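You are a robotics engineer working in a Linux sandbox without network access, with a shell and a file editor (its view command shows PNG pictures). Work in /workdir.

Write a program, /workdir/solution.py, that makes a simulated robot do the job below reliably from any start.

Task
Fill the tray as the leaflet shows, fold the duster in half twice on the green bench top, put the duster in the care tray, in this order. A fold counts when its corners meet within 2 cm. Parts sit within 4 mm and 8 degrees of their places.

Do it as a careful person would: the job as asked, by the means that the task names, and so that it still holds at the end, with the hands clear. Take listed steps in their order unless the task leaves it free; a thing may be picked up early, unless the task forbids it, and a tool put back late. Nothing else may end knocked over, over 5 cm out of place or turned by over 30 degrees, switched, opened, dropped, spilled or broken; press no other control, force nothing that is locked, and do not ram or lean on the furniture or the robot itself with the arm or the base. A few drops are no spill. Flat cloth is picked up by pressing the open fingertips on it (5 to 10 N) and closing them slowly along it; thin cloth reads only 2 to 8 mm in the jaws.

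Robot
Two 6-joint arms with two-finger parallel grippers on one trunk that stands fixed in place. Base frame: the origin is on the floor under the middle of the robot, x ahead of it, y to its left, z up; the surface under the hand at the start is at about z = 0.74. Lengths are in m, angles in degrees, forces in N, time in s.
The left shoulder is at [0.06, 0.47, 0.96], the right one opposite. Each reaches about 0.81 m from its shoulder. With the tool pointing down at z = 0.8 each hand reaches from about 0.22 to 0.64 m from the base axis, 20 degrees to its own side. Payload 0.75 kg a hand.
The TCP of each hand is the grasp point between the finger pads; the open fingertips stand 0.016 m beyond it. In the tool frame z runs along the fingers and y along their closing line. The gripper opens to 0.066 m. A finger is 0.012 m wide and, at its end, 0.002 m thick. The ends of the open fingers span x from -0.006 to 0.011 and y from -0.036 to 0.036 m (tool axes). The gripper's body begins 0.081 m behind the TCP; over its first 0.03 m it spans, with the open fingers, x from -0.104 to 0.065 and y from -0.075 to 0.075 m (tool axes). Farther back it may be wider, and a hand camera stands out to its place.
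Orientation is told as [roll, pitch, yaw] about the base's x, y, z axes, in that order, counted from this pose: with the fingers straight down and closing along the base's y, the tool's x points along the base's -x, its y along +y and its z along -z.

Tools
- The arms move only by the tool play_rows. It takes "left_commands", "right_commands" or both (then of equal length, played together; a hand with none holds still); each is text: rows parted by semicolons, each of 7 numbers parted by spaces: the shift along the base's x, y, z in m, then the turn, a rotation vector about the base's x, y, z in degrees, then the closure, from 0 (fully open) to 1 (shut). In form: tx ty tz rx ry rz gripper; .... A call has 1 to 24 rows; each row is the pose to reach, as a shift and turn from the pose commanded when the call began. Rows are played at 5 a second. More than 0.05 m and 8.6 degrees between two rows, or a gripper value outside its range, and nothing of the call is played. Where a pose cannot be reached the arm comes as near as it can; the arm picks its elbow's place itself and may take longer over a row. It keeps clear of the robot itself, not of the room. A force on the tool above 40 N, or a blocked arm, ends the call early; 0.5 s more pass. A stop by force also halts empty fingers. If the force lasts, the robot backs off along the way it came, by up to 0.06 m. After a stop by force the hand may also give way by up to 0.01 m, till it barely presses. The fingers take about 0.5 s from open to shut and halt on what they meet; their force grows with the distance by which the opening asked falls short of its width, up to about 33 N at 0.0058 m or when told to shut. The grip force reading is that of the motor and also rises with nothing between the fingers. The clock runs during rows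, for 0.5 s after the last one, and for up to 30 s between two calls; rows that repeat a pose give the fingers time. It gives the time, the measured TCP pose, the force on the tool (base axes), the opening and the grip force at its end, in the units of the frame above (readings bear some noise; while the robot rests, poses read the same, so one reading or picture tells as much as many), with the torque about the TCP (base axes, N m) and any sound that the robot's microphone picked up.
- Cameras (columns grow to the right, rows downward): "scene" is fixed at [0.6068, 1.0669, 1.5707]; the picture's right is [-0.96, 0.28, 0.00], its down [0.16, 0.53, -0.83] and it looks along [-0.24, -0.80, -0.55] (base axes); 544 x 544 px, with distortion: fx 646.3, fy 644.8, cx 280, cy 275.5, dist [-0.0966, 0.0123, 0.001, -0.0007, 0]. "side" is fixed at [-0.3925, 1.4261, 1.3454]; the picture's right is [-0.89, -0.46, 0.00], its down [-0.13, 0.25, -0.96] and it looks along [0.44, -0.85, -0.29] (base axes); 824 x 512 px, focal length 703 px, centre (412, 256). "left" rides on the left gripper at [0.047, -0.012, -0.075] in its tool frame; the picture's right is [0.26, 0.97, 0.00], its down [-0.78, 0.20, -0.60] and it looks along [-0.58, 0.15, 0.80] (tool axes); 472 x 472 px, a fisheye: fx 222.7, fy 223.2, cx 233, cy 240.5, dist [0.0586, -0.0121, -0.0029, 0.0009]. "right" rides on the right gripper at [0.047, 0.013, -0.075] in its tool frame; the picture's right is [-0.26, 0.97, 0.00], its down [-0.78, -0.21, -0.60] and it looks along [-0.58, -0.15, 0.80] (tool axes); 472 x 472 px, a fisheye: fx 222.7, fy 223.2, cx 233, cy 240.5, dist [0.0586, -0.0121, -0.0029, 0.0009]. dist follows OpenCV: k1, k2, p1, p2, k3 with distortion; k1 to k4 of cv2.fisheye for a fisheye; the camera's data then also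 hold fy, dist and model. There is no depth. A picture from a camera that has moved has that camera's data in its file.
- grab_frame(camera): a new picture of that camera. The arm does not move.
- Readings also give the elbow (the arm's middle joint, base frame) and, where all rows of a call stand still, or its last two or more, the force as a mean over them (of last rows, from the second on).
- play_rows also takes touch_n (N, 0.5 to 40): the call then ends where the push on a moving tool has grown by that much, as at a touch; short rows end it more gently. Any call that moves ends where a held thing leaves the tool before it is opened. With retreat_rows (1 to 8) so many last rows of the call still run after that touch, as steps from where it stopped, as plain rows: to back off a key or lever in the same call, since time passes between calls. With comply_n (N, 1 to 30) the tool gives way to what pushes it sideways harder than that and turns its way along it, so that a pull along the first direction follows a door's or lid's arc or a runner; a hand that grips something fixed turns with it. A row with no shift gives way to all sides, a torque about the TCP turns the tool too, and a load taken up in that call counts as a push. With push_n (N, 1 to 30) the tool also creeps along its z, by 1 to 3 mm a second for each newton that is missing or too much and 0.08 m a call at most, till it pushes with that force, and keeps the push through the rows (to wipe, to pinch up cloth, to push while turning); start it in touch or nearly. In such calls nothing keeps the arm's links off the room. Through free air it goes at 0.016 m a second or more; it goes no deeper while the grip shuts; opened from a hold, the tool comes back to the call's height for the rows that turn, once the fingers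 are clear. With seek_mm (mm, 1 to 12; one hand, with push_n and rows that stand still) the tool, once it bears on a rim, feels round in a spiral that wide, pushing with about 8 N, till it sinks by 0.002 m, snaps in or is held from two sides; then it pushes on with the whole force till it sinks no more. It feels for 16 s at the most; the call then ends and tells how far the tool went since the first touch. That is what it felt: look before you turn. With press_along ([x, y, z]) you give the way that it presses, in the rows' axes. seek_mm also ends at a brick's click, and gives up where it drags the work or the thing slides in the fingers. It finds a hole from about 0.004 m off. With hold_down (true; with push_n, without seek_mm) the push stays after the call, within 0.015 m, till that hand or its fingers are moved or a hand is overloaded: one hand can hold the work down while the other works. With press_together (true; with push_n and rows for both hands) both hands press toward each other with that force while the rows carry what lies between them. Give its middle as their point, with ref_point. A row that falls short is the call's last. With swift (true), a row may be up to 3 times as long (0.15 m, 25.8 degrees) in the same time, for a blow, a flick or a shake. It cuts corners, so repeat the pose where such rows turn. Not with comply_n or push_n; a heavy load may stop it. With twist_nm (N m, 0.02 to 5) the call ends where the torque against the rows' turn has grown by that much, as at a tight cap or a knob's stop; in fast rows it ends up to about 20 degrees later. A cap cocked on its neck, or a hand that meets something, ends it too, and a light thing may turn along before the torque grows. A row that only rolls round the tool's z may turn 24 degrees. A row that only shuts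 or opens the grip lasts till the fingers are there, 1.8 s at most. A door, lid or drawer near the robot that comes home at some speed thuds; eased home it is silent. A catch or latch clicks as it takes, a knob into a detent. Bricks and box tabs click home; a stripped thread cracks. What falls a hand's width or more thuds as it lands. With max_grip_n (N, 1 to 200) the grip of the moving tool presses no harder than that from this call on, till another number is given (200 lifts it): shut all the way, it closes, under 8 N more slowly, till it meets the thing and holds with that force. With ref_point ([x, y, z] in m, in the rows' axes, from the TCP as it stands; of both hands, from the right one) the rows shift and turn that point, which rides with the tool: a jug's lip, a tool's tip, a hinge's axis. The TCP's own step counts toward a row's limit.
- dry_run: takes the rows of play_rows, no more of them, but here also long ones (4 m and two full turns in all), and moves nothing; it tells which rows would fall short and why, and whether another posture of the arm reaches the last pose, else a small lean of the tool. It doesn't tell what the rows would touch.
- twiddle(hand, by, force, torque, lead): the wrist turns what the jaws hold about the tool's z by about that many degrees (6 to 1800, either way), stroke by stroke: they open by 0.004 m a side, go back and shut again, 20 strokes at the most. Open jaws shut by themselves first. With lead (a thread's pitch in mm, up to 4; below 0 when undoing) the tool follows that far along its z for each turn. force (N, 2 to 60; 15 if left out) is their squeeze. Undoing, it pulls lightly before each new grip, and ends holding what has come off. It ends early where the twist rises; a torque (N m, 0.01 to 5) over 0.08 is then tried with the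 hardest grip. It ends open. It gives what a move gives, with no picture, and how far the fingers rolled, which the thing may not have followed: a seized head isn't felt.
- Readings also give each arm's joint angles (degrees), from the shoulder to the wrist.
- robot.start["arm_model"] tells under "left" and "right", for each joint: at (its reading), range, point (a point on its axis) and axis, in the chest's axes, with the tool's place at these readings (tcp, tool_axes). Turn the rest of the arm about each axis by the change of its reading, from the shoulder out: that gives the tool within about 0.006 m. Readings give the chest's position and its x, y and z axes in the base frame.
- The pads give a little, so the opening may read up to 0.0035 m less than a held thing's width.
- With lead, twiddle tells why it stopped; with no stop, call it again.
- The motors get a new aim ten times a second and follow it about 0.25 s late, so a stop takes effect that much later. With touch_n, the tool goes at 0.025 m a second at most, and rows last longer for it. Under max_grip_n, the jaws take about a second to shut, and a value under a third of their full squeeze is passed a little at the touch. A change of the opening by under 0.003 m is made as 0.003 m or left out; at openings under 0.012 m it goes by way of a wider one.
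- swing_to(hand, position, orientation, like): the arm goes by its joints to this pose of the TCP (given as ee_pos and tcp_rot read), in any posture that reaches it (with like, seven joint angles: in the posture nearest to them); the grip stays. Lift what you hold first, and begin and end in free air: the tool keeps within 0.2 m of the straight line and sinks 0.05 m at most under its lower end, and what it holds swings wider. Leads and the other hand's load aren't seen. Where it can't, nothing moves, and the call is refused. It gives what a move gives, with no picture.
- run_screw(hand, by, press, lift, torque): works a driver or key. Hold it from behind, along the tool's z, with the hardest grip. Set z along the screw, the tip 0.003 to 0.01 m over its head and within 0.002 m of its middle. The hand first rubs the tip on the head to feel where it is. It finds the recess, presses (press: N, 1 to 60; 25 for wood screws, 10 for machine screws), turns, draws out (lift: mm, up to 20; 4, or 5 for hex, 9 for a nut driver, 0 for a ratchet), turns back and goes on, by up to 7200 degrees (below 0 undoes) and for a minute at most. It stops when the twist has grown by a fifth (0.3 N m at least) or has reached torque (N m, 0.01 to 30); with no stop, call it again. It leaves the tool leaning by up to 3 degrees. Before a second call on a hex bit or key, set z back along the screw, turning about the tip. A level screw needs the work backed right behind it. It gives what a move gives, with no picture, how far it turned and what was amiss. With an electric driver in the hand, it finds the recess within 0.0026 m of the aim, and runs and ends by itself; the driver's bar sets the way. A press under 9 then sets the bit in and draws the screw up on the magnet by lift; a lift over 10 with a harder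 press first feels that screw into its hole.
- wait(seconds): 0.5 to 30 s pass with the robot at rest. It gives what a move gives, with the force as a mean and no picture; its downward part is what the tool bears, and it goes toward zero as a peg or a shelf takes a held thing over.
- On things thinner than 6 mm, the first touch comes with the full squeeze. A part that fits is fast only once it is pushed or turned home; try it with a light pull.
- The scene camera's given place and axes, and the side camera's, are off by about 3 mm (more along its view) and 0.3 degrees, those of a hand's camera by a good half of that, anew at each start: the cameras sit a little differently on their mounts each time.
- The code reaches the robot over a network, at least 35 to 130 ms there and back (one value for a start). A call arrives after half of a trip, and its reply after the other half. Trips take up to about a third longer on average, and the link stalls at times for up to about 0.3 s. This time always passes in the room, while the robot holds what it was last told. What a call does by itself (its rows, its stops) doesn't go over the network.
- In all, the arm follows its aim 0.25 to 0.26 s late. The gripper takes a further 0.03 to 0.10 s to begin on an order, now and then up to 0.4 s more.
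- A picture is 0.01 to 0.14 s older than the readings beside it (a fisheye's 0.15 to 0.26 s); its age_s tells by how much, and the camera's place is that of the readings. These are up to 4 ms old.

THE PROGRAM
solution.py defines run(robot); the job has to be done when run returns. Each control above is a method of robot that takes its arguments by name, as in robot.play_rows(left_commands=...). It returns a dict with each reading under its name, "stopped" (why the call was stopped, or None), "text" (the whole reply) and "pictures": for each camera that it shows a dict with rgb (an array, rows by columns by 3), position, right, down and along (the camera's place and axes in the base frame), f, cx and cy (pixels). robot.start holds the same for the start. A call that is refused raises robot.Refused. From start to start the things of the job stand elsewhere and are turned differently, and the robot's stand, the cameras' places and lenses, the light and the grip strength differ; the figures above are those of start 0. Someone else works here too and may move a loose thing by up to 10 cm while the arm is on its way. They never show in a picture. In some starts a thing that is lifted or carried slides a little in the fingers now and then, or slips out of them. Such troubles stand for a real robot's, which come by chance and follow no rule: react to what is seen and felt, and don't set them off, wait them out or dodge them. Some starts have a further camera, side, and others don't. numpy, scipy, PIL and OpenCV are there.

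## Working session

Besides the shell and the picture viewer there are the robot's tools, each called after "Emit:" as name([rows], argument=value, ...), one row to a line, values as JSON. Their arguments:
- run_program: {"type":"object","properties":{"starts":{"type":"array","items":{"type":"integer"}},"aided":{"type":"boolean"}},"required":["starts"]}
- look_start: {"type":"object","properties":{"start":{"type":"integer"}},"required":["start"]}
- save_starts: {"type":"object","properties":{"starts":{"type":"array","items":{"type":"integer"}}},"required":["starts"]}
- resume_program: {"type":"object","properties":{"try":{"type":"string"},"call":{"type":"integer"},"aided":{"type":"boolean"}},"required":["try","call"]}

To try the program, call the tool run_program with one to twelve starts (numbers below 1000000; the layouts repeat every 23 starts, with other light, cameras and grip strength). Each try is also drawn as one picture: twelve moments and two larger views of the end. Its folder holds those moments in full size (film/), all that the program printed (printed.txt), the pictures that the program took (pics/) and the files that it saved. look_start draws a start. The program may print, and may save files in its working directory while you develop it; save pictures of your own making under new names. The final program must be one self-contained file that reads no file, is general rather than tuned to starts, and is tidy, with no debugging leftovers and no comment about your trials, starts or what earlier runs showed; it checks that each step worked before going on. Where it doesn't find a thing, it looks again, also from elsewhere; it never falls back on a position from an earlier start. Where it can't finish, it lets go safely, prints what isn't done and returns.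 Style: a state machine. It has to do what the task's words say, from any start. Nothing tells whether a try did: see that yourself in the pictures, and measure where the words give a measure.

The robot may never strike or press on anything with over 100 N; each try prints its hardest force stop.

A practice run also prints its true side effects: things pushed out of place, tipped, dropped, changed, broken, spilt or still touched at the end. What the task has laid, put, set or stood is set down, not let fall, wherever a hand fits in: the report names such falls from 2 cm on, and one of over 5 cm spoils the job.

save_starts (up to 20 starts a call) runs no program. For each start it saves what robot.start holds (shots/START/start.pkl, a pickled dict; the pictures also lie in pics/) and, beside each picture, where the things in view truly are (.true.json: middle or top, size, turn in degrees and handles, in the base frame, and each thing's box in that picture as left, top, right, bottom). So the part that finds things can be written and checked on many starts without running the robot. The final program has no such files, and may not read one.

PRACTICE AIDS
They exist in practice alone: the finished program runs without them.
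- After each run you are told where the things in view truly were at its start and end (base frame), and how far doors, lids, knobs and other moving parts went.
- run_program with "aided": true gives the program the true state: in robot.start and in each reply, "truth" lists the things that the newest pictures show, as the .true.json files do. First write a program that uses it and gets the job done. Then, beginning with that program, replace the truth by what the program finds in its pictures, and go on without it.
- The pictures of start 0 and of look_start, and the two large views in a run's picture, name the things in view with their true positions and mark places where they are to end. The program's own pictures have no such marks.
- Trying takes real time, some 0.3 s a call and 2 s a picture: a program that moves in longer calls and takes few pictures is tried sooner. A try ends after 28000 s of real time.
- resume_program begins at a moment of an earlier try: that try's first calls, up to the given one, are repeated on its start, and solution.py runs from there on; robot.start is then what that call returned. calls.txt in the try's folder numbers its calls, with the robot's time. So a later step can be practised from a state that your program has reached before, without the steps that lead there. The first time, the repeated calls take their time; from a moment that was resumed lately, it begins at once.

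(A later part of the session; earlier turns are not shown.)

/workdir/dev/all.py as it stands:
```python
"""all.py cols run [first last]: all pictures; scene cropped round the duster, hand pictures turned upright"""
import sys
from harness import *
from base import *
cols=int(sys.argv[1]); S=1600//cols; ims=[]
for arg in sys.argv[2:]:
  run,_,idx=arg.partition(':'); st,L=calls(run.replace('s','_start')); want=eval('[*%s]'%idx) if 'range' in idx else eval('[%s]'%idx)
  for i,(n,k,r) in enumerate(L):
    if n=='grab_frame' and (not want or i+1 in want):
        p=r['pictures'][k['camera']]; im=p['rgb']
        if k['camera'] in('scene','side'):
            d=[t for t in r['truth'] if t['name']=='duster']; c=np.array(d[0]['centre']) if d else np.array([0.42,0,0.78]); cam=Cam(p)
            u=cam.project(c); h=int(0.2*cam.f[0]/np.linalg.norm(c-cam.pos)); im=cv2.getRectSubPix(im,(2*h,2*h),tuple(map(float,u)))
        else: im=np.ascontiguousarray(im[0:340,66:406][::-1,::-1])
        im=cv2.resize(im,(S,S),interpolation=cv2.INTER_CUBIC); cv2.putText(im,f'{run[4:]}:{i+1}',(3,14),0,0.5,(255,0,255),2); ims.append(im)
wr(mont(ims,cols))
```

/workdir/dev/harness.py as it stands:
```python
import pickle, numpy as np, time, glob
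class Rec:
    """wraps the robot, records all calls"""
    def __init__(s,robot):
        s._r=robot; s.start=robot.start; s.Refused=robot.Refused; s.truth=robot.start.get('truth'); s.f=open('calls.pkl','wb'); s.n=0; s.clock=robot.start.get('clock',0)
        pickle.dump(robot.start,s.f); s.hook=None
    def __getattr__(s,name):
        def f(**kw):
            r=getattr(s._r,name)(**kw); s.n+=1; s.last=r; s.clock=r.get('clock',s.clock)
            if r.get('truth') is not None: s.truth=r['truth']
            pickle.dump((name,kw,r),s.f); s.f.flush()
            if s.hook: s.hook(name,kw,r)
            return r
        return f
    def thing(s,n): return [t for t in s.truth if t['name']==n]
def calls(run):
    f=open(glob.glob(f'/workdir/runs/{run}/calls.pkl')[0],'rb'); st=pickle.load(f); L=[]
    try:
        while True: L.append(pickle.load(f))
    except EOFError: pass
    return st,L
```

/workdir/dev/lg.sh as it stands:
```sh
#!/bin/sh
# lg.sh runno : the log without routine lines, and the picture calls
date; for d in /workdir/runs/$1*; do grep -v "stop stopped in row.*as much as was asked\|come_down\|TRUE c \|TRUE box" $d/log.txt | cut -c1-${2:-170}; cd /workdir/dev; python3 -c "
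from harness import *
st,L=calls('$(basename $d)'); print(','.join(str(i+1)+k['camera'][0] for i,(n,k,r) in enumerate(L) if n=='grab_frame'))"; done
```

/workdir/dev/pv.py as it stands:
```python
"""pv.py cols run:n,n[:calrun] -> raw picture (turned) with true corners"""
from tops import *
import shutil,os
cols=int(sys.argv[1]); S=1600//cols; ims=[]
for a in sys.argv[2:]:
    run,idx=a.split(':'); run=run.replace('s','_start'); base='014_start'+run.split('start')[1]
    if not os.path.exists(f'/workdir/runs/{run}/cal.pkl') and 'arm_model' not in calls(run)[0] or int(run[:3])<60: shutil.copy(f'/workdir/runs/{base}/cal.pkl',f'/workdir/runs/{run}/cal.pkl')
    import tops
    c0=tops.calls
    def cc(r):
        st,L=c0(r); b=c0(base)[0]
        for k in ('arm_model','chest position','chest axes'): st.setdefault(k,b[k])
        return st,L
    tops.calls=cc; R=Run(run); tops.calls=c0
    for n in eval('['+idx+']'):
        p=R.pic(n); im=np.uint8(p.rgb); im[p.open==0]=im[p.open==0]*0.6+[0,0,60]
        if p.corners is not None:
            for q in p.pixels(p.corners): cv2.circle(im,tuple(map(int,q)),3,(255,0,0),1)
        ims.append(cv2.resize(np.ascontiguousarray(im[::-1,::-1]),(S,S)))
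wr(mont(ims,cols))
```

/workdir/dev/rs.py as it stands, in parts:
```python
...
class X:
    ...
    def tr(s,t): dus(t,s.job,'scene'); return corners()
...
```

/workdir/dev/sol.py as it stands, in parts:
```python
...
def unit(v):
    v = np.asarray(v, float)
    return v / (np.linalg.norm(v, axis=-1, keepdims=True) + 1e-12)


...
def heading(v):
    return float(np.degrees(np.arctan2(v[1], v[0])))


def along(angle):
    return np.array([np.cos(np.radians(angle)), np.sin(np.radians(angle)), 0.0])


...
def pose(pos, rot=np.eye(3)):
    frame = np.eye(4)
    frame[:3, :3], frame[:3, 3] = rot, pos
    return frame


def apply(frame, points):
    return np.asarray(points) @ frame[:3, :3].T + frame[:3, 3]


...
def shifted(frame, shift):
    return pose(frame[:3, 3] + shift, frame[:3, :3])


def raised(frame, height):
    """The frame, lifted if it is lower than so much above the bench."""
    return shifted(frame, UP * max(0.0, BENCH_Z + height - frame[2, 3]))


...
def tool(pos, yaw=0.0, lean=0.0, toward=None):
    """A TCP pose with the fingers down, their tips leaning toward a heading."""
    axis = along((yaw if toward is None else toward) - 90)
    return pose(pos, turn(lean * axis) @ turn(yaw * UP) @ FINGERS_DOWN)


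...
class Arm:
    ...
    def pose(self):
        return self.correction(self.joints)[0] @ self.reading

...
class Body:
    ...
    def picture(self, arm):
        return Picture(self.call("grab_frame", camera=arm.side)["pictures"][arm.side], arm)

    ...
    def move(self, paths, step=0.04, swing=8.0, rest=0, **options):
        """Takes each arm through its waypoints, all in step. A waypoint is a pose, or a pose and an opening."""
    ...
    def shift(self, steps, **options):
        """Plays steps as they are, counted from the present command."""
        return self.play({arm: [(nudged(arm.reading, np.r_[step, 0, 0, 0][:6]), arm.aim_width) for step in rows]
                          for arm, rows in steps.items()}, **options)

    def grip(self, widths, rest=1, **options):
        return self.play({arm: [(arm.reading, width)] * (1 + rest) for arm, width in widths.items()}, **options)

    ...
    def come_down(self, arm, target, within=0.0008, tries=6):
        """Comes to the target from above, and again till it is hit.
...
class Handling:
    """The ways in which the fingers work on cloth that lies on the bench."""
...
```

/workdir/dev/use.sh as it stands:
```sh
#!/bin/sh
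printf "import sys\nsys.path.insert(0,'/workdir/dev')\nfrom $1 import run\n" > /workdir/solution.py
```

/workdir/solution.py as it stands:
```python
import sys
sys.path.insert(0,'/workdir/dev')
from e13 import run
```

Emit:
resume_program(try="014_start12", call=146, aided=true)

```text
start 12: the program ran to its end; ended at 393 s after 53 calls; force stops 0; side effects: none; picture: runs/036_start12/film.png
truly, at the start (base frame, m): wax tin middle [0.403, 0.401, 0.755], turned 11.0 degrees; oil bottle middle [0.42, 0.073, 0.782], turned 129.0 degrees; cork sanding block middle [0.39, 0.154, 0.757], turned -96.0 degrees; filler stick middle [0.329, -0.009, 0.766], turned -48.0 degrees; filler stick middle [0.29, 0.257, 0.766], turned -122.0 degrees; duster middle [0.545, 0.223, 0.759], its own corners [[0.529, 0.342, 0.741], [0.517, 0.245, 0.741], [0.643, 0.135, 0.741], [0.479, 0.232, 0.769]], 22% lying open; green bench top top [0.608, -0.05, 0.74], turned -90.0 degrees; care tray top [0.391, -0.375, 0.744], turned -90.0 degrees; care tray middle [0.428, -0.375, 0.755], turned -90.0 degrees; leaflet middle [0.751, -0.102, 0.873], turned -93.0 degrees
truly, at the end (base frame, m): wax tin middle [0.506, 0.736, 0.755], turned 23.0 degrees; oil bottle middle [0.312, 0.737, 0.782], turned -170.0 degrees; cork sanding block middle [0.457, 0.736, 0.757], turned -53.0 degrees; filler stick middle [0.37, 0.737, 0.766], turned 13.0 degrees; filler stick middle [0.413, 0.736, 0.766], turned -80.0 degrees; duster middle [0.386, 0.001, 0.743], its own corners [[0.531, 0.14, 0.741], [0.517, -0.142, 0.741], [0.248, -0.142, 0.741], [0.284, 0.142, 0.741]], 89% lying open; green bench top top [0.608, -0.05, 0.74], turned -90.0 degrees; care tray top [0.391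, -0.375, 0.744], turned -90.0 degrees; care tray middle [0.428, -0.375, 0.755], turned -90.0 degrees; leaflet middle [0.751, -0.102, 0.873], turned -93.0 degrees
```

```bash
cd /workdir && dev/lg.sh 036 220
```

```text
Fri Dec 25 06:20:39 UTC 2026
1 311   TRUE start ('(592 126 741) (597 -136 741) (316 -161 741) (307 127 741)', 0.95, 0.754)
19 344 0.0019 0.0019
20 344   TRUE pinched ('(576 128 741) (574 -145 741) (336 -163 757) (318 125 741)', 0.86, 0.768)
21 348 None
23 349   TRUE hanging ('(504 138 820) (501 -130 821) (493 -150 1045) (512 136 1022)', 0.09, 1.063)
27 354   TRUE waited ('(509 137 820) (504 -131 821) (493 -151 1045) (512 137 1022)', 0.09, 1.063)
29 357   TRUE shaken up ('(507 137 816) (502 -130 818) (491 -149 1041) (514 138 1018)', 0.08, 1.059)
31 360   TRUE shaken across ('(513 134 818) (523 -137 822) (495 -151 1046) (514 135 1022)', 0.12, 1.062)
35 366 None
36 366   TRUE laid ('(527 138 741) (516 -141 741) (280 -144 770) (302 143 747)', 0.77, 0.789)
41 380   TRUE end ('(531 140 741) (517 -142 741) (248 -142 741) (284 142 741)', 0.89, 0.755)
1s,3l,6r,20s,23s,24l,25r,27s,29s,31s,32l,33r,36s,41s,43l,46r,49l,50r,52l,53r
```

```bash
cd /workdir/dev && python3 pv.py 4 036s12:3,6,24,25,43,46,52,53 && cp a.png b.png && python3 all.py 4 036s12:20,27,36,41 && python3 -c "
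import cv2,numpy as np
cv2.imwrite('a.png',np.vstack([cv2.imread('b.png'),cv2.imread('a.png')]))"
```

```text
(no output)
```

View /workdir/dev/a.png

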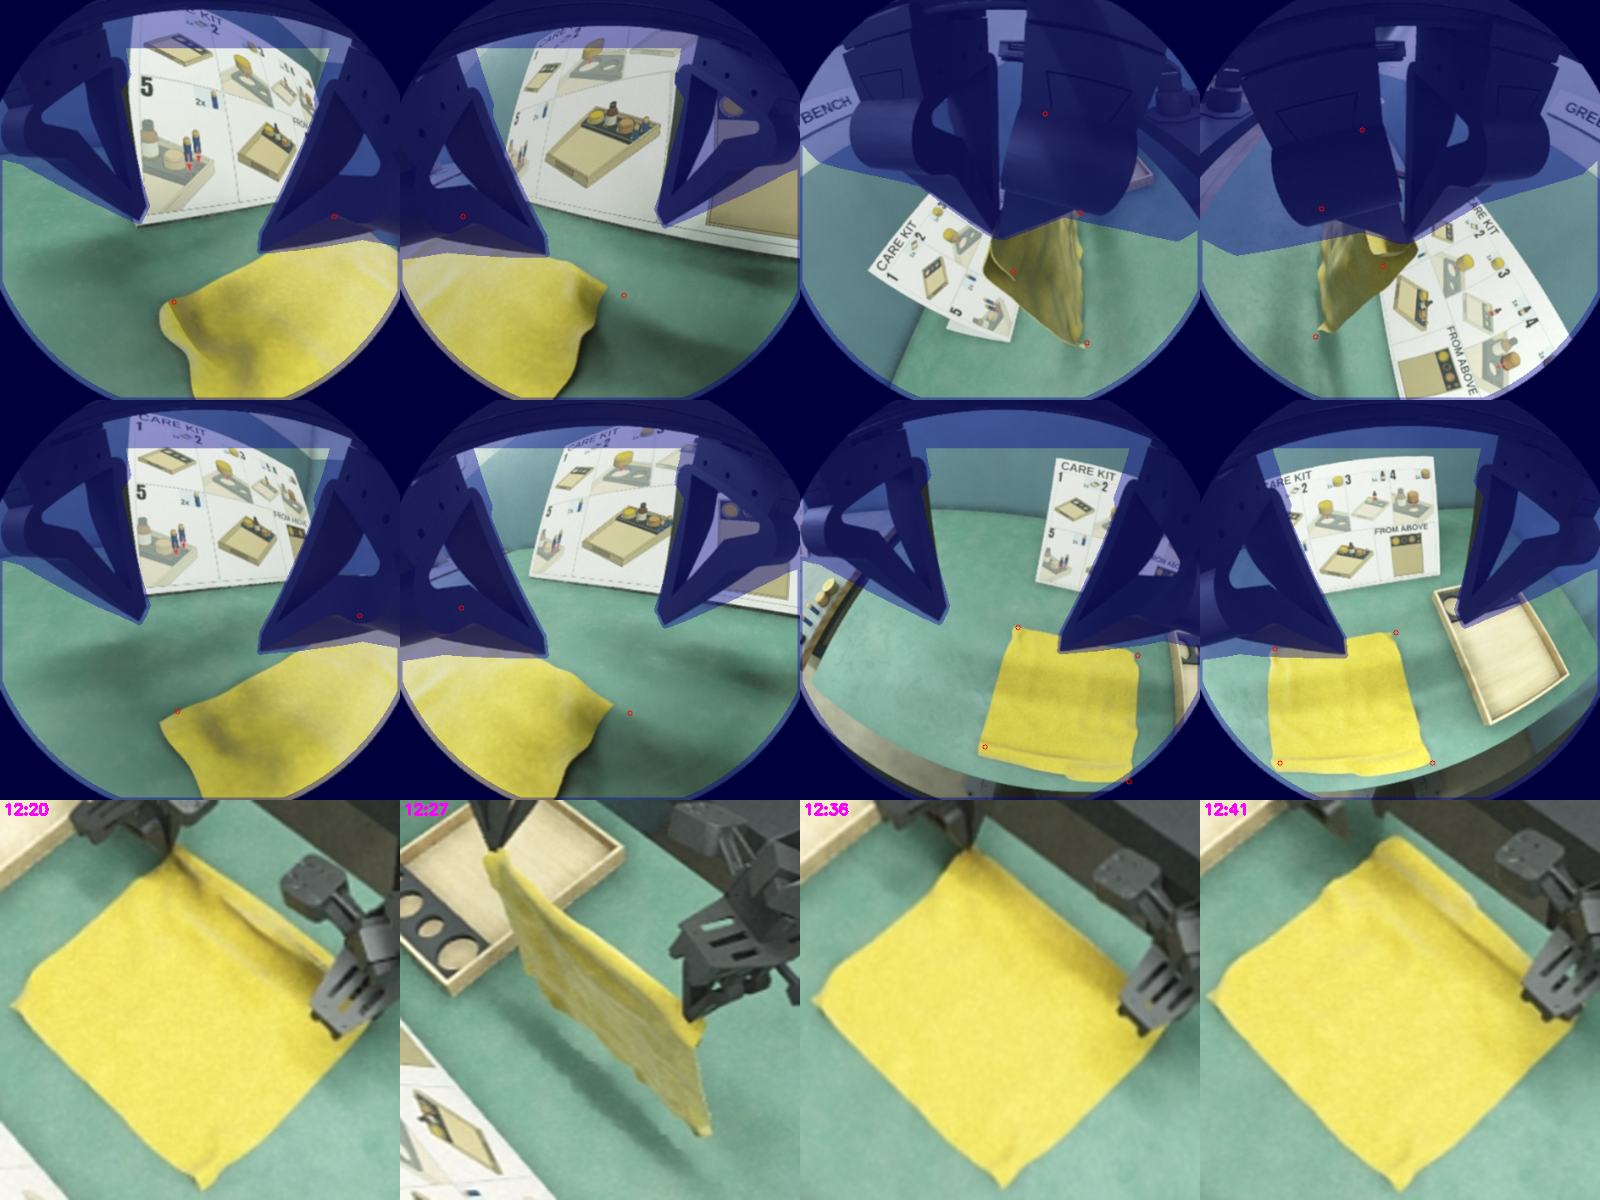

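```bash
cd /workdir && sed -n '/^class Fingers/,/^[A-Z]* = /p' src/s1b_shapes.py; sed -n '/^class Tray/,/^class Bench/p' src/s1b_shapes.py | head -40
```

```text
class Fingers:
    """The fingers at an opening, in the tool's frame."""

    WEDGE = np.array([[-2, 0, 16.4], [9, 0, 16.4], [7.6, 4, 16.8], [36, 0, -59], [-10, 1, -59], [23.3, 35, -59], [-10, 35, -59]]) / 1000
    KNUCKLE = np.array([[x, y, z] for x, z in ((-0.02, -0.05), (0.019, -0.036), (0.032, -0.05), (0.034, -0.068), (-0.02, -0.08))
                        for y in (0.003, 0.038)])

    def __init__(self, width):
        self.width = width

    def both(self, points):
        return [(points + [0, self.width / 2, 0]) * [1, side, 1] for side in (1, -1)]

    def bulk(self):
        """Points all over the fingers and the underside of the gripper's body."""
        share = np.linspace(0, 1, 9)[:, None, None, None]
        wedge = (self.WEDGE[:3, None] * (1 - share) + self.WEDGE[3:] * share).reshape(-1, 3)
        body = [[x, y, -0.081] for x in np.linspace(-0.104, 0.065, 8) for y in np.linspace(-0.075, 0.075, 7)]
        return np.vstack(self.both(np.vstack([wedge, self.KNUCKLE])) + [body])

    def edges(self, eye):
        pieces = []
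        for wedge, side in zip(self.both(self.WEDGE), (1, -1)):
            for start, end, share, across in ((0, 4, 0.35, [-1, -side, 0]), (2, 5, 0.3, [1, side, 0]), (0, 1, 1, [0, -side, 1])):
                last = wedge[start] + share * (wedge[end] - wedge[start])
                pieces.append(straight(wedge[start], last, across, COLOUR["black"], ANY, 6 if share == 1 else 16))
        return Edges(pieces)


TRAY, BENCH = Tray(), BenchEdge()
class Tray:
    """The care tray, about the middle of its underside; the insert lies at its +x end."""

    name = "care tray"
    HALF = np.array([0.152, 0.116])
    HEIGHT, WALL, FLOOR = 0.0287, 0.0056, 0.004
    INSERT_FROM, INSERT_TOP, DEPTH = 0.072, 0.016, 0.012
    # The leaflet's steps in their order: the part, its pocket's place and radius, and the yaw at which the fingers have room there.
    POCKETS = [(TIN, (0.109, 0.0748), 0.028, -45), (BOTTLE, (0.109, 0.0137), 0.018, 0), (CORK, (0.109, -0.0423), 0.023, 45),
               (STICK, (0.128, -0.0903), 0.009, 0), (STICK, (0.09, -0.0903), 0.009, 0)]

    def seat(self, step):
        _, place, _, yaw = self.POCKETS[step]
        return pose([*place, self.FLOOR], turn(UP * yaw))

    def edges(self, eye):
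        wood, black, bench = COLOUR["wood"], COLOUR["black"], COLOUR["bench"]
        inner = self.HALF - self.WALL
        pieces = []
        for axis, sign in ((0, 1), (0, -1), (1, 1), (1, -1)):
            out, run = sign * np.eye(3)[axis], np.eye(3)[1 - axis]
            middle = out * self.HALF[axis] + UP * (self.HEIGHT if eye @ out < self.HALF[axis] else 0)
            pieces.append(straight(middle - run * inner[1 - axis], middle + run * inner[1 - axis], out, wood, bench, 48))
            if (axis, sign) != (0, -1):
                middle = out * inner[axis] + UP * (self.INSERT_TOP if eye @ out < inner[axis] else self.HEIGHT)
                first = self.INSERT_FROM + 0.004 if axis else -inner[1]
                pieces.append(straight(middle + run * first, middle + run * inner[1 - axis], out, black, wood, 16 if axis else 36))
        front = np.array([self.INSERT_FROM, 0, self.FLOOR if eye[0] < self.INSERT_FROM else self.INSERT_TOP])
        pieces.append(straight(front - [0, inner[1], 0], front + [0, inner[1], 0], [-1, 0, 0], black, wood, 36))
        for _, place, radius, _ in self.POCKETS:
            radial = circle(int(radius * 1500))
            for level, other, sign in ((self.INSERT_TOP, self.FLOOR, 1), (self.FLOOR, self.INSERT_TOP, -1)):
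                points = radial * radius + [*place, level]
                behind = points + (eye - points) * (other - level) / (eye[2] - level)
                seen = np.linalg.norm(behind[:, :2] - place, axis=1) < radius - 0.0005
                pieces.append((points[seen], np.cross(UP, radial)[seen], -radial[seen], black, wood))
        return Edges(pieces)


class BenchEdge:
```

```bash
cd /workdir && cat > dev/e14.py <<'EOF'
from e12 import *
OFF=np.array([0,0.008,0])
def shovel(spot,d,yaw,tau,w):
    h=tool(spot,yaw,tau,d); s=-np.sign(h[2,1])
    return h@pose([-0.0035,-s*(w/2+0.002),-TIP])
def low(arm):
    h=arm.pose; return apply(h,[0.0035,-np.sign(h[2,1])*(arm.width/2+0.002),TIP])
def scoop(x,arm,e,d,yaw,tau,push,w=0.04,depth=0.022):
    b=x.b; h=shovel(at(e-0.012*along(d)),d,yaw,tau,w)
    log(b.move({arm:[raised(arm.pose,0.08),(shifted(h,UP*0.06),w),shifted(h,UP*0.03)]},rest=1))
    b.come_down(arm,shifted(h,UP*0.014),within=0.002,tries=2)
    b.shift({arm:[-UP*k for k in np.arange(0.005,0.04,0.005)]},touch_n=4); p0=low(arm)
    b.shift({arm:[UP*0]*3},push_n=push,press_along=DOWN)
    for k in range(2):
        go=(at(e)+depth*along(d)-low(arm))@along(d)
        if go<0.004: break
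        log(b.shift({arm:[along(d)*(go+0.003)*i/8 for i in range(1,9)]},push_n=push,press_along=DOWN))
    log('scoop',tau,push,'edge',e*1e3,'touch',p0*1e3,'in',low(arm)*1e3,arm.force); x.tr('in'); b.picture(arm)
    b.grip({arm:0},rest=1); b.shift({arm:[UP*0.015,UP*0.03]}); log('WIDTH %.1f'%(arm.width*1e3)); b.picture(arm); x.tr('up')
def back(x,arm,d):
    x.b.shift({arm:[-UP*0.012,-UP*0.024]}); x.b.grip({arm:0.02}); x.b.shift({arm:[-along(d)*k+UP*k*0.5 for k in (0.015,0.03,0.045,0.06)]})
def run(robot):
    x=X(robot,'014_start12'); b,f,L,R=x.b,x.f,x.L,x.R; H=Handling(b)
    for arm,i,j,s,t,tau,push in ((L,3,0,1,0.3,50,10),(R,2,1,-1,0.3,50,5),(L,3,0,1,0.65,55,15),(R,2,1,-1,0.65,45,10),(L,3,0,1,0.05,50,10),(R,2,1,-1,0.05,50,10)):
        c=x.tr('c')+OFF; u=unit((c[j]-c[i])*[1,1,0]); d=heading(u)-90*s
        try: scoop(x,arm,c[i]+t*0.288*u,d,heading(u),tau,push)
        except Setback as e: log('SETBACK',e)
        back(x,arm,d)
    x.tr('end')
EOF
dev/use.sh e14
```

```text
(no output)
```

Emit:
resume_program(try="014_start12", call=146, aided=true)

```text
start 12: the program ran to its end; ended at 425 s after 99 calls; force stops 1, the hardest at 40 N; side effects: none; picture: runs/037_start12/film.png
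truly, at the start (base frame, m): wax tin middle [0.403, 0.401, 0.755], turned 11.0 degrees; oil bottle middle [0.42, 0.073, 0.782], turned 129.0 degrees; cork sanding block middle [0.39, 0.154, 0.757], turned -96.0 degrees; filler stick middle [0.329, -0.009, 0.766], turned -48.0 degrees; filler stick middle [0.29, 0.257, 0.766], turned -122.0 degrees; duster middle [0.545, 0.223, 0.759], its own corners [[0.529, 0.342, 0.741], [0.517, 0.245, 0.741], [0.643, 0.135, 0.741], [0.479, 0.232, 0.769]], 22% lying open; green bench top top [0.608, -0.05, 0.74], turned -90.0 degrees; care tray top [0.391, -0.375, 0.744], turned -90.0 degrees; care tray middle [0.428, -0.375, 0.755], turned -90.0 degrees; leaflet middle [0.751, -0.102, 0.873], turned -93.0 degrees
truly, at the end (base frame, m): wax tin middle [0.506, 0.736, 0.755], turned 23.0 degrees; oil bottle middle [0.312, 0.737, 0.782], turned -170.0 degrees; cork sanding block middle [0.457, 0.736, 0.757], turned -53.0 degrees; filler stick middle [0.37, 0.737, 0.766], turned 13.0 degrees; filler stick middle [0.413, 0.736, 0.766], turned -80.0 degrees; duster middle [0.444, -0.015, 0.745], its own corners [[0.568, 0.118, 0.741], [0.577, -0.145, 0.741], [0.315, -0.169, 0.741], [0.308, 0.119, 0.741]], 86% lying open; green bench top top [0.608, -0.05, 0.74], turned -90.0 degrees; care tray top [0.386, -0.332, 0.744], turned -89.0 degrees; care tray middle [0.423, -0.331, 0.755], turned -89.0 degrees; leaflet middle [0.751, -0.102, 0.873], turned -93.0 degrees
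```

```bash
cd /workdir && dev/lg.sh 037 220 | grep -v None
```

```text
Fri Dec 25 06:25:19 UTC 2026
8 326 scoop 50 10 edge [393.3995 134.6968 741.    ] touch [394.201  145.8719 739.7111] in [408.7581 110.1019 739.5587] [-0.3  9.5  9.3]
9 326   TRUE in ('(590 131 741) (597 -136 741) (316 -161 741) (322 129 741)', 0.93, 0.766)
12 328 WIDTH 1.9
14 328   TRUE up ('(568 140 741) (598 -137 741) (318 -172 741) (330 117 741)', 0.89, 0.784)
24 344 scoop 50 5 edge [ 403.7328 -153.2834  741.    ] touch [ 405.2378 -167.8135  741.7958] in [ 404.935  -133.1238  744.6084] [-3.4 -4.6  7.9]
25 344   TRUE in ('(573 139 741) (594 -138 741) (323 -171 741) (314 121 741)', 0.88, 0.764)
28 347 WIDTH 1.1
30 347   TRUE up ('(574 139 741) (584 -140 741) (332 -169 745) (314 121 741)', 0.84, 0.778)
40 363 scoop 55 15 edge [500.8011 142.2139 741.    ] touch [502.0134 154.532  739.6503] in [528.9762 122.6857 739.2821] [-4.6 13.  15.4]
41 363   TRUE in ('(572 128 741) (593 -139 741) (316 -169 741) (312 123 741)', 0.88, 0.765)
44 365 WIDTH 1.6
46 365   TRUE up ('(545 101 745) (593 -139 741) (315 -169 741) (312 123 741)', 0.84, 0.774)
57 382 scoop 45 10 edge [ 501.1194 -140.9152  741.    ] touch [ 501.5953 -152.0679  741.6944] in [ 505.9148 -103.563   741.4971] [-2.  -4.8  8.9]
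58 382   TRUE in ('(564 118 741) (584 -139 741) (317 -170 741) (311 123 741)', 0.84, 0.768)
61 384 WIDTH 1.9
63 384   TRUE up ('(568 118 741) (548 -139 741) (320 -171 741) (309 123 741)', 0.81, 0.78)
73 402      stop stopped in row 8 (left hand): the force on the tool passed its limit at 40 N (the readings are from after the 
73 402 stopped in row 8 (left hand): the force on the tool passed its limit at 40 N (the readings are from after the stop); the commanded pose is now the measured one
73 402 scoop 50 10 edge [323.3973 130.7221 741.    ] touch [324.2538 143.5191 739.7528] in [330.2191 112.2221 739.7045] [-0.6  0.9  3.3]
74 402   TRUE in ('(568 118 741) (577 -145 741) (315 -169 741) (312 106 741)', 0.84, 0.768)
77 404 WIDTH 0.0
79 404   TRUE up ('(568 118 741) (577 -145 741) (315 -169 741) (308 119 741)', 0.86, 0.768)
89 419 scoop 50 10 edge [ 329.34   -159.6864  741.    ] touch [ 332.7266 -168.9142  759.5764] in [ 327.3851 -137.31    743.5619] [-1.1 -1.1  4.4]
90 419   TRUE in ('(568 118 741) (577 -145 741) (315 -169 741) (308 119 741)', 0.86, 0.768)
93 422 WIDTH 0.0
95 422   TRUE up ('(568 118 741) (577 -145 741) (315 -169 741) (308 119 741)', 0.86, 0.768)
99 425   TRUE end ('(568 118 741) (577 -145 741) (315 -169 741) (308 119 741)', 0.86, 0.768)
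1s,9s,10l,13l,14s,18s,25s,26r,29r,30s,34s,41s,42l,45l,46s,50s,58s,59r,62r,63s,67s,74s,75l,78l,79s,83s,90s,91r,94r,95s,99s
```

```bash
cd /workdir/dev && python3 pv.py 4 037s12:10,13,26,29,42,45,59,62 && cp a.png b.png && python3 all.py 4 037s12:9,58,74,90 && python3 -c "
import cv2,numpy as np
cv2.imwrite('a.png',np.vstack([cv2.imread('b.png'),cv2.imread('a.png')]))"
```

```text
(no output)
```

View /workdir/dev/a.png

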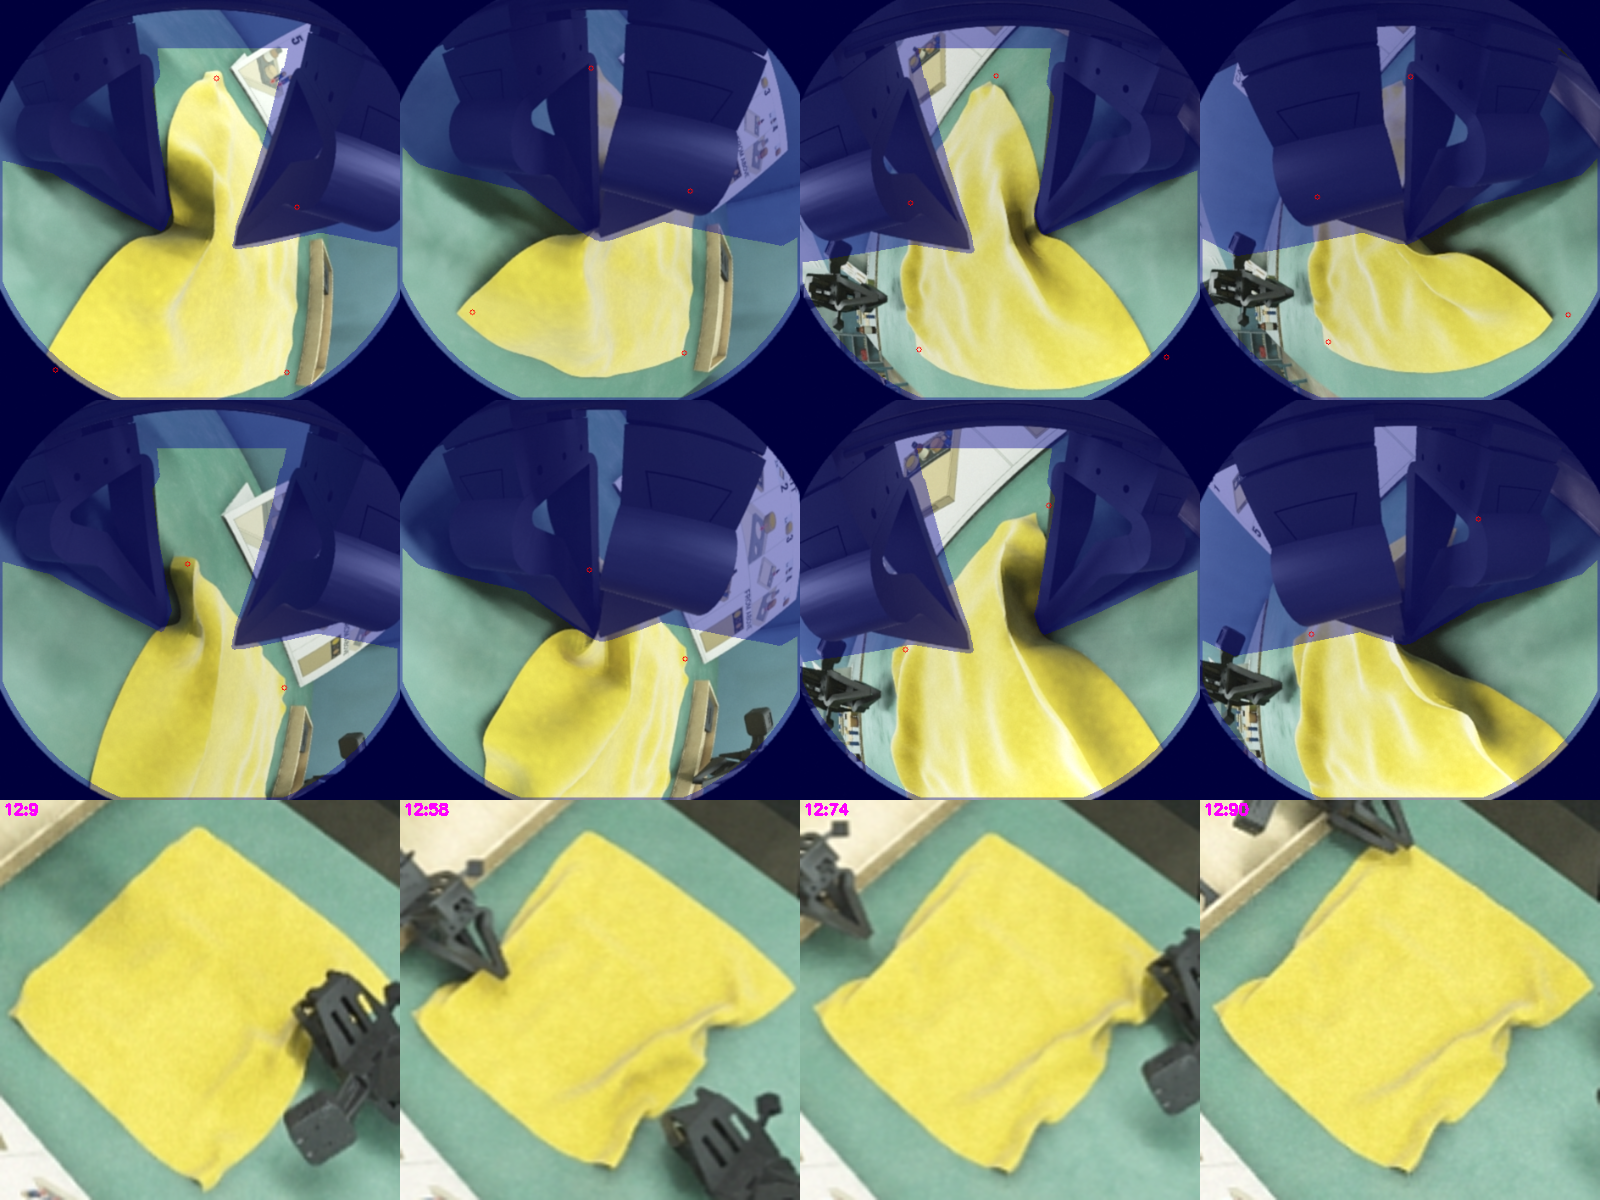

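```bash
cd /workdir; ls; ls src dev; wc -l src/*.py; cat src/s1_core.py
```

```text
dev
pics
runs
shots
solution.py
src
start0
dev:
__pycache__
a.png
all.py
b.png
base.py
build.sh
cl.py
cx.py
data.py
e1.py
e10.py
e11.py
e12.py
e13.py
e14.py
e2.py
e3.py
e4.py
e5.py
e6.py
e7.py
e8.py
e9.py
ed.py
ev.py
exp_c1.py
exp_c2.py
exp_c3.py
exp_cal.py
exp_f1.py
exp_p1.py
first
fit0.pkl
fit0.py
fit1.py
fit2.py
harness.py
lg.sh
m0.png
m1.png
m2.png
m3.png
mock.py
montage.py
pins.py
pv.py
replay.py
rs.py
sh.py
show.py
sol.py
t1.py
t10.py
t11.py
t12.py
t13.py
t14.py
t15.py
t16.py
t17.py
t18.py
t19.py
t2.py
t20.py
t21.py
t22.py
t3.py
t4.py
t5.py
t6.py
t7.py
t8.py
t9.py
theta.pkl
tones.pkl
tones2.pkl
tops.py
trayviews.pkl
use.sh
zoom.py

src:
s1_core.py
s1b_shapes.py
s2_body.py
s3_site.py
s3b_outline.py
s4_parts.py
s4b_handling.py
s5_cloth.py
s9_main.py
  206 src/s1_core.py
  204 src/s1b_shapes.py
  454 src/s2_body.py
  133 src/s3_site.py
   76 src/s3b_outline.py
  286 src/s4_parts.py
  106 src/s4b_handling.py
  163 src/s5_cloth.py
   31 src/s9_main.py
 1659 total
from enum import Enum, auto

import cv2
import numpy as np
from scipy.spatial.transform import Rotation

BENCH_Z = 0.74
FULL_OPEN = 0.066
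TIP = 0.016                       # the fingertips stand this far beyond the TCP
UP = np.array([0.0, 0.0, 1.0])
FINGERS_DOWN = np.diag([-1.0, 1.0, -1.0])


class Setback(Exception):
    """A step did not work; the state machine decides what comes next."""


# ---------------------------------------------------------------- geometry

def unit(v):
    v = np.asarray(v, float)
    return v / (np.linalg.norm(v, axis=-1, keepdims=True) + 1e-12)


def dist(a, b):
    return float(np.linalg.norm(np.subtract(a, b)))


def heading(v):
    return float(np.degrees(np.arctan2(v[1], v[0])))


def along(angle):
    return np.array([np.cos(np.radians(angle)), np.sin(np.radians(angle)), 0.0])


def wrap(angle, period=360):
    return (angle + period / 2) % period - period / 2


def at(xy, height=0.0):
    """The point so high above the bench."""
    return np.array([xy[0], xy[1], BENCH_Z + height])


def turn(vector):
    return Rotation.from_rotvec(vector, degrees=True).as_matrix()


def turn_vector(rot):
    return Rotation.from_matrix(rot).as_rotvec(degrees=True)


def pose(pos, rot=np.eye(3)):
    frame = np.eye(4)
    frame[:3, :3], frame[:3, 3] = rot, pos
    return frame


def apply(frame, points):
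    return np.asarray(points) @ frame[:3, :3].T + frame[:3, 3]


def inverse(frame):
    return pose(-frame[:3, :3].T @ frame[:3, 3], frame[:3, :3].T)


def shifted(frame, shift):
    return pose(frame[:3, 3] + shift, frame[:3, :3])


def raised(frame, height):
    """The frame, lifted if it is lower than so much above the bench."""
    return shifted(frame, UP * max(0.0, BENCH_Z + height - frame[2, 3]))


def tilt(frame):
    return float(np.degrees(np.arccos(np.clip(frame[2, 2], -1, 1))))


def from_line(points, start, end):
    """How far these points are from a stretch of line."""
    run = np.subtract(end, start)
    share = np.clip((points - start) @ run / (run @ run + 1e-12), 0, 1)
    return np.linalg.norm(points - start - share[..., None] * run, axis=-1)


def nudged(frame, step):
    """The frame shifted (m) and turned about its own origin (degrees)."""
    return pose(frame[:3, 3] + step[:3], turn(step[3:]) @ frame[:3, :3])


def offset(start, end):
    """The step that nudges start into end."""
    return np.r_[end[:3, 3] - start[:3, 3], turn_vector(end[:3, :3] @ start[:3, :3].T)]


def tool(pos, yaw=0.0, lean=0.0, toward=None):
    """A TCP pose with the fingers down, their tips leaning toward a heading."""
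    axis = along((yaw if toward is None else toward) - 90)
    return pose(pos, turn(lean * axis) @ turn(yaw * UP) @ FINGERS_DOWN)


# ---------------------------------------------------------------- the arms

class Arm:
    """Kinematics of one arm, with a model of how the true hand lies off its readings.

    The model's terms: six joint offsets, four sags under gravity, an offset of the tool and one of the shoulder."""

    JOINTS = [0, 1, 3, 4, 5, 6]
    LONGEST = 0.582               # from shoulder to wrist, with some bend left in the elbow
    SPREAD = np.array([1.3, 1.0, 1.0, 4.0, 2.0, 2.5] + [1.2] * 4
                      + [0.003] * 3 + [0.3, 0.3, 0.5] + [0.002] * 3 + [0.3] * 3)

    def __init__(self, side, start):
        model = start["arm_model"][side]
        chest = pose(start["chest position"], np.array(start["chest axes"]).T)
        self.side = side
        self.axis = unit(np.array(model["axis"])[self.JOINTS] @ chest[:3, :3].T)
        self.point = apply(chest, np.array(model["point"])[self.JOINTS])
        self.zero = np.array(model["at"])[self.JOINTS]
        self.range = np.array(model["range"])[self.JOINTS]
        self.home = chest @ pose(model["tcp"], Rotation.from_matrix(np.array(model["tool_axes"]).T).as_matrix())
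        self.shoulder = self.point[1]
        self.errors = np.zeros(len(self.SPREAD))
        self.camera_shift = np.zeros(3)
        self.bench_tone = None    # the bench's colour in this hand's camera
        self.aim_width = start[side + "_gripper_width"]
        self.read(start)

    def read(self, reply):
        side = self.side
        rot = Rotation.from_euler("xyz", reply[side + "_tcp_rot"], degrees=True).as_matrix()
        self.reading = pose(reply[side + "_ee_pos"], rot @ FINGERS_DOWN)
        self.joints = np.array(reply[side + "_joint angles"])[self.JOINTS]
        self.width = reply[side + "_gripper_width"]
        self.force = np.array(reply[side + "_ft_force"])
        self.torque = np.array(reply[side + "_torque"])

    def chain(self, joints):
        """The TCP pose, and each joint's axis and a point on it."""
        rot, shift, axes, points = np.eye(3), np.zeros(3), [], []
        for axis, point, step in zip(self.axis, self.point, turn(self.axis * (joints - self.zero)[:, None])):
            axes.append(rot @ axis)
            points.append(rot @ point + shift)
            shift = shift + rot @ (point - step @ point)
            rot = rot @ step
        return pose(shift, rot) @ self.home, np.array(axes), np.array(points)

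    @staticmethod
    def jacobian(tcp, axes, points):
        return np.vstack([np.radians(np.cross(axes, tcp[:3, 3] - points)).T, axes.T])

    def correction(self, joints):
        """The transform from read to true poses in this posture, and its slope by the model's terms."""
        tcp, axes, points = self.chain(joints)
        e = self.errors
        lever = np.einsum("ij,ij->i", np.cross(tcp[:3, 3] - points[1:5], -UP), axes[1:5])
        true, axes, points = self.chain(joints + e[:6] + np.r_[0, e[6:10] * lever, 0])
        stand = pose(self.shoulder + e[16:19], turn(e[19:])) @ pose(-self.shoulder)
        true = stand @ true @ pose(e[10:13], turn(e[13:16]))
        by_joint = self.jacobian(true, axes, points)
        by_stand = np.eye(6)
        by_stand[:3, 3:] = np.radians(np.cross(np.eye(3), true[:3, 3] - self.shoulder)).T
        slope = np.hstack([by_joint, by_joint[:, 1:5] * lever, np.kron(np.eye(2), true[:3, :3]), by_stand])
        return true @ inverse(tcp), slope

    @property
    def pose(self):
        return self.correction(self.joints)[0] @ self.reading

    @property
    def pos(self):
        return self.pose[:3, 3]

    def solve(self, target, joints):
        """Joint angles for a read pose, found from a nearby posture."""
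        for _ in range(25):
            tcp, axes, points = self.chain(joints)
            weight = np.array([200.0] * 3 + [1.0] * 3)
            miss = offset(tcp, target) * weight
            if np.abs(miss).max() < 0.02:
                break
            slope = self.jacobian(tcp, axes, points) * weight[:, None]
            step = np.linalg.solve(slope.T @ slope + 1e-3 * np.eye(6), slope.T @ miss)
            joints = joints + step * min(1, 25 / np.abs(step).max())
        return joints

    def as_read(self, target, joints):
        """The reading at which the hand truly stands at target, and the joint angles there."""
        aim = target
        for _ in range(2):
            joints = self.solve(aim, joints)
            aim = inverse(self.correction(joints)[0]) @ target
        return aim, joints

    def azimuth(self, pos):
        return heading(np.subtract(pos[:2], self.shoulder[:2]))

    def stretch(self, target):
        """How far the wrist is from the shoulder."""
        return dist(apply(target, [0, 0, -0.2]), self.shoulder)

    def reaches(self, target):
        return self.stretch(target) < self.LONGEST
```

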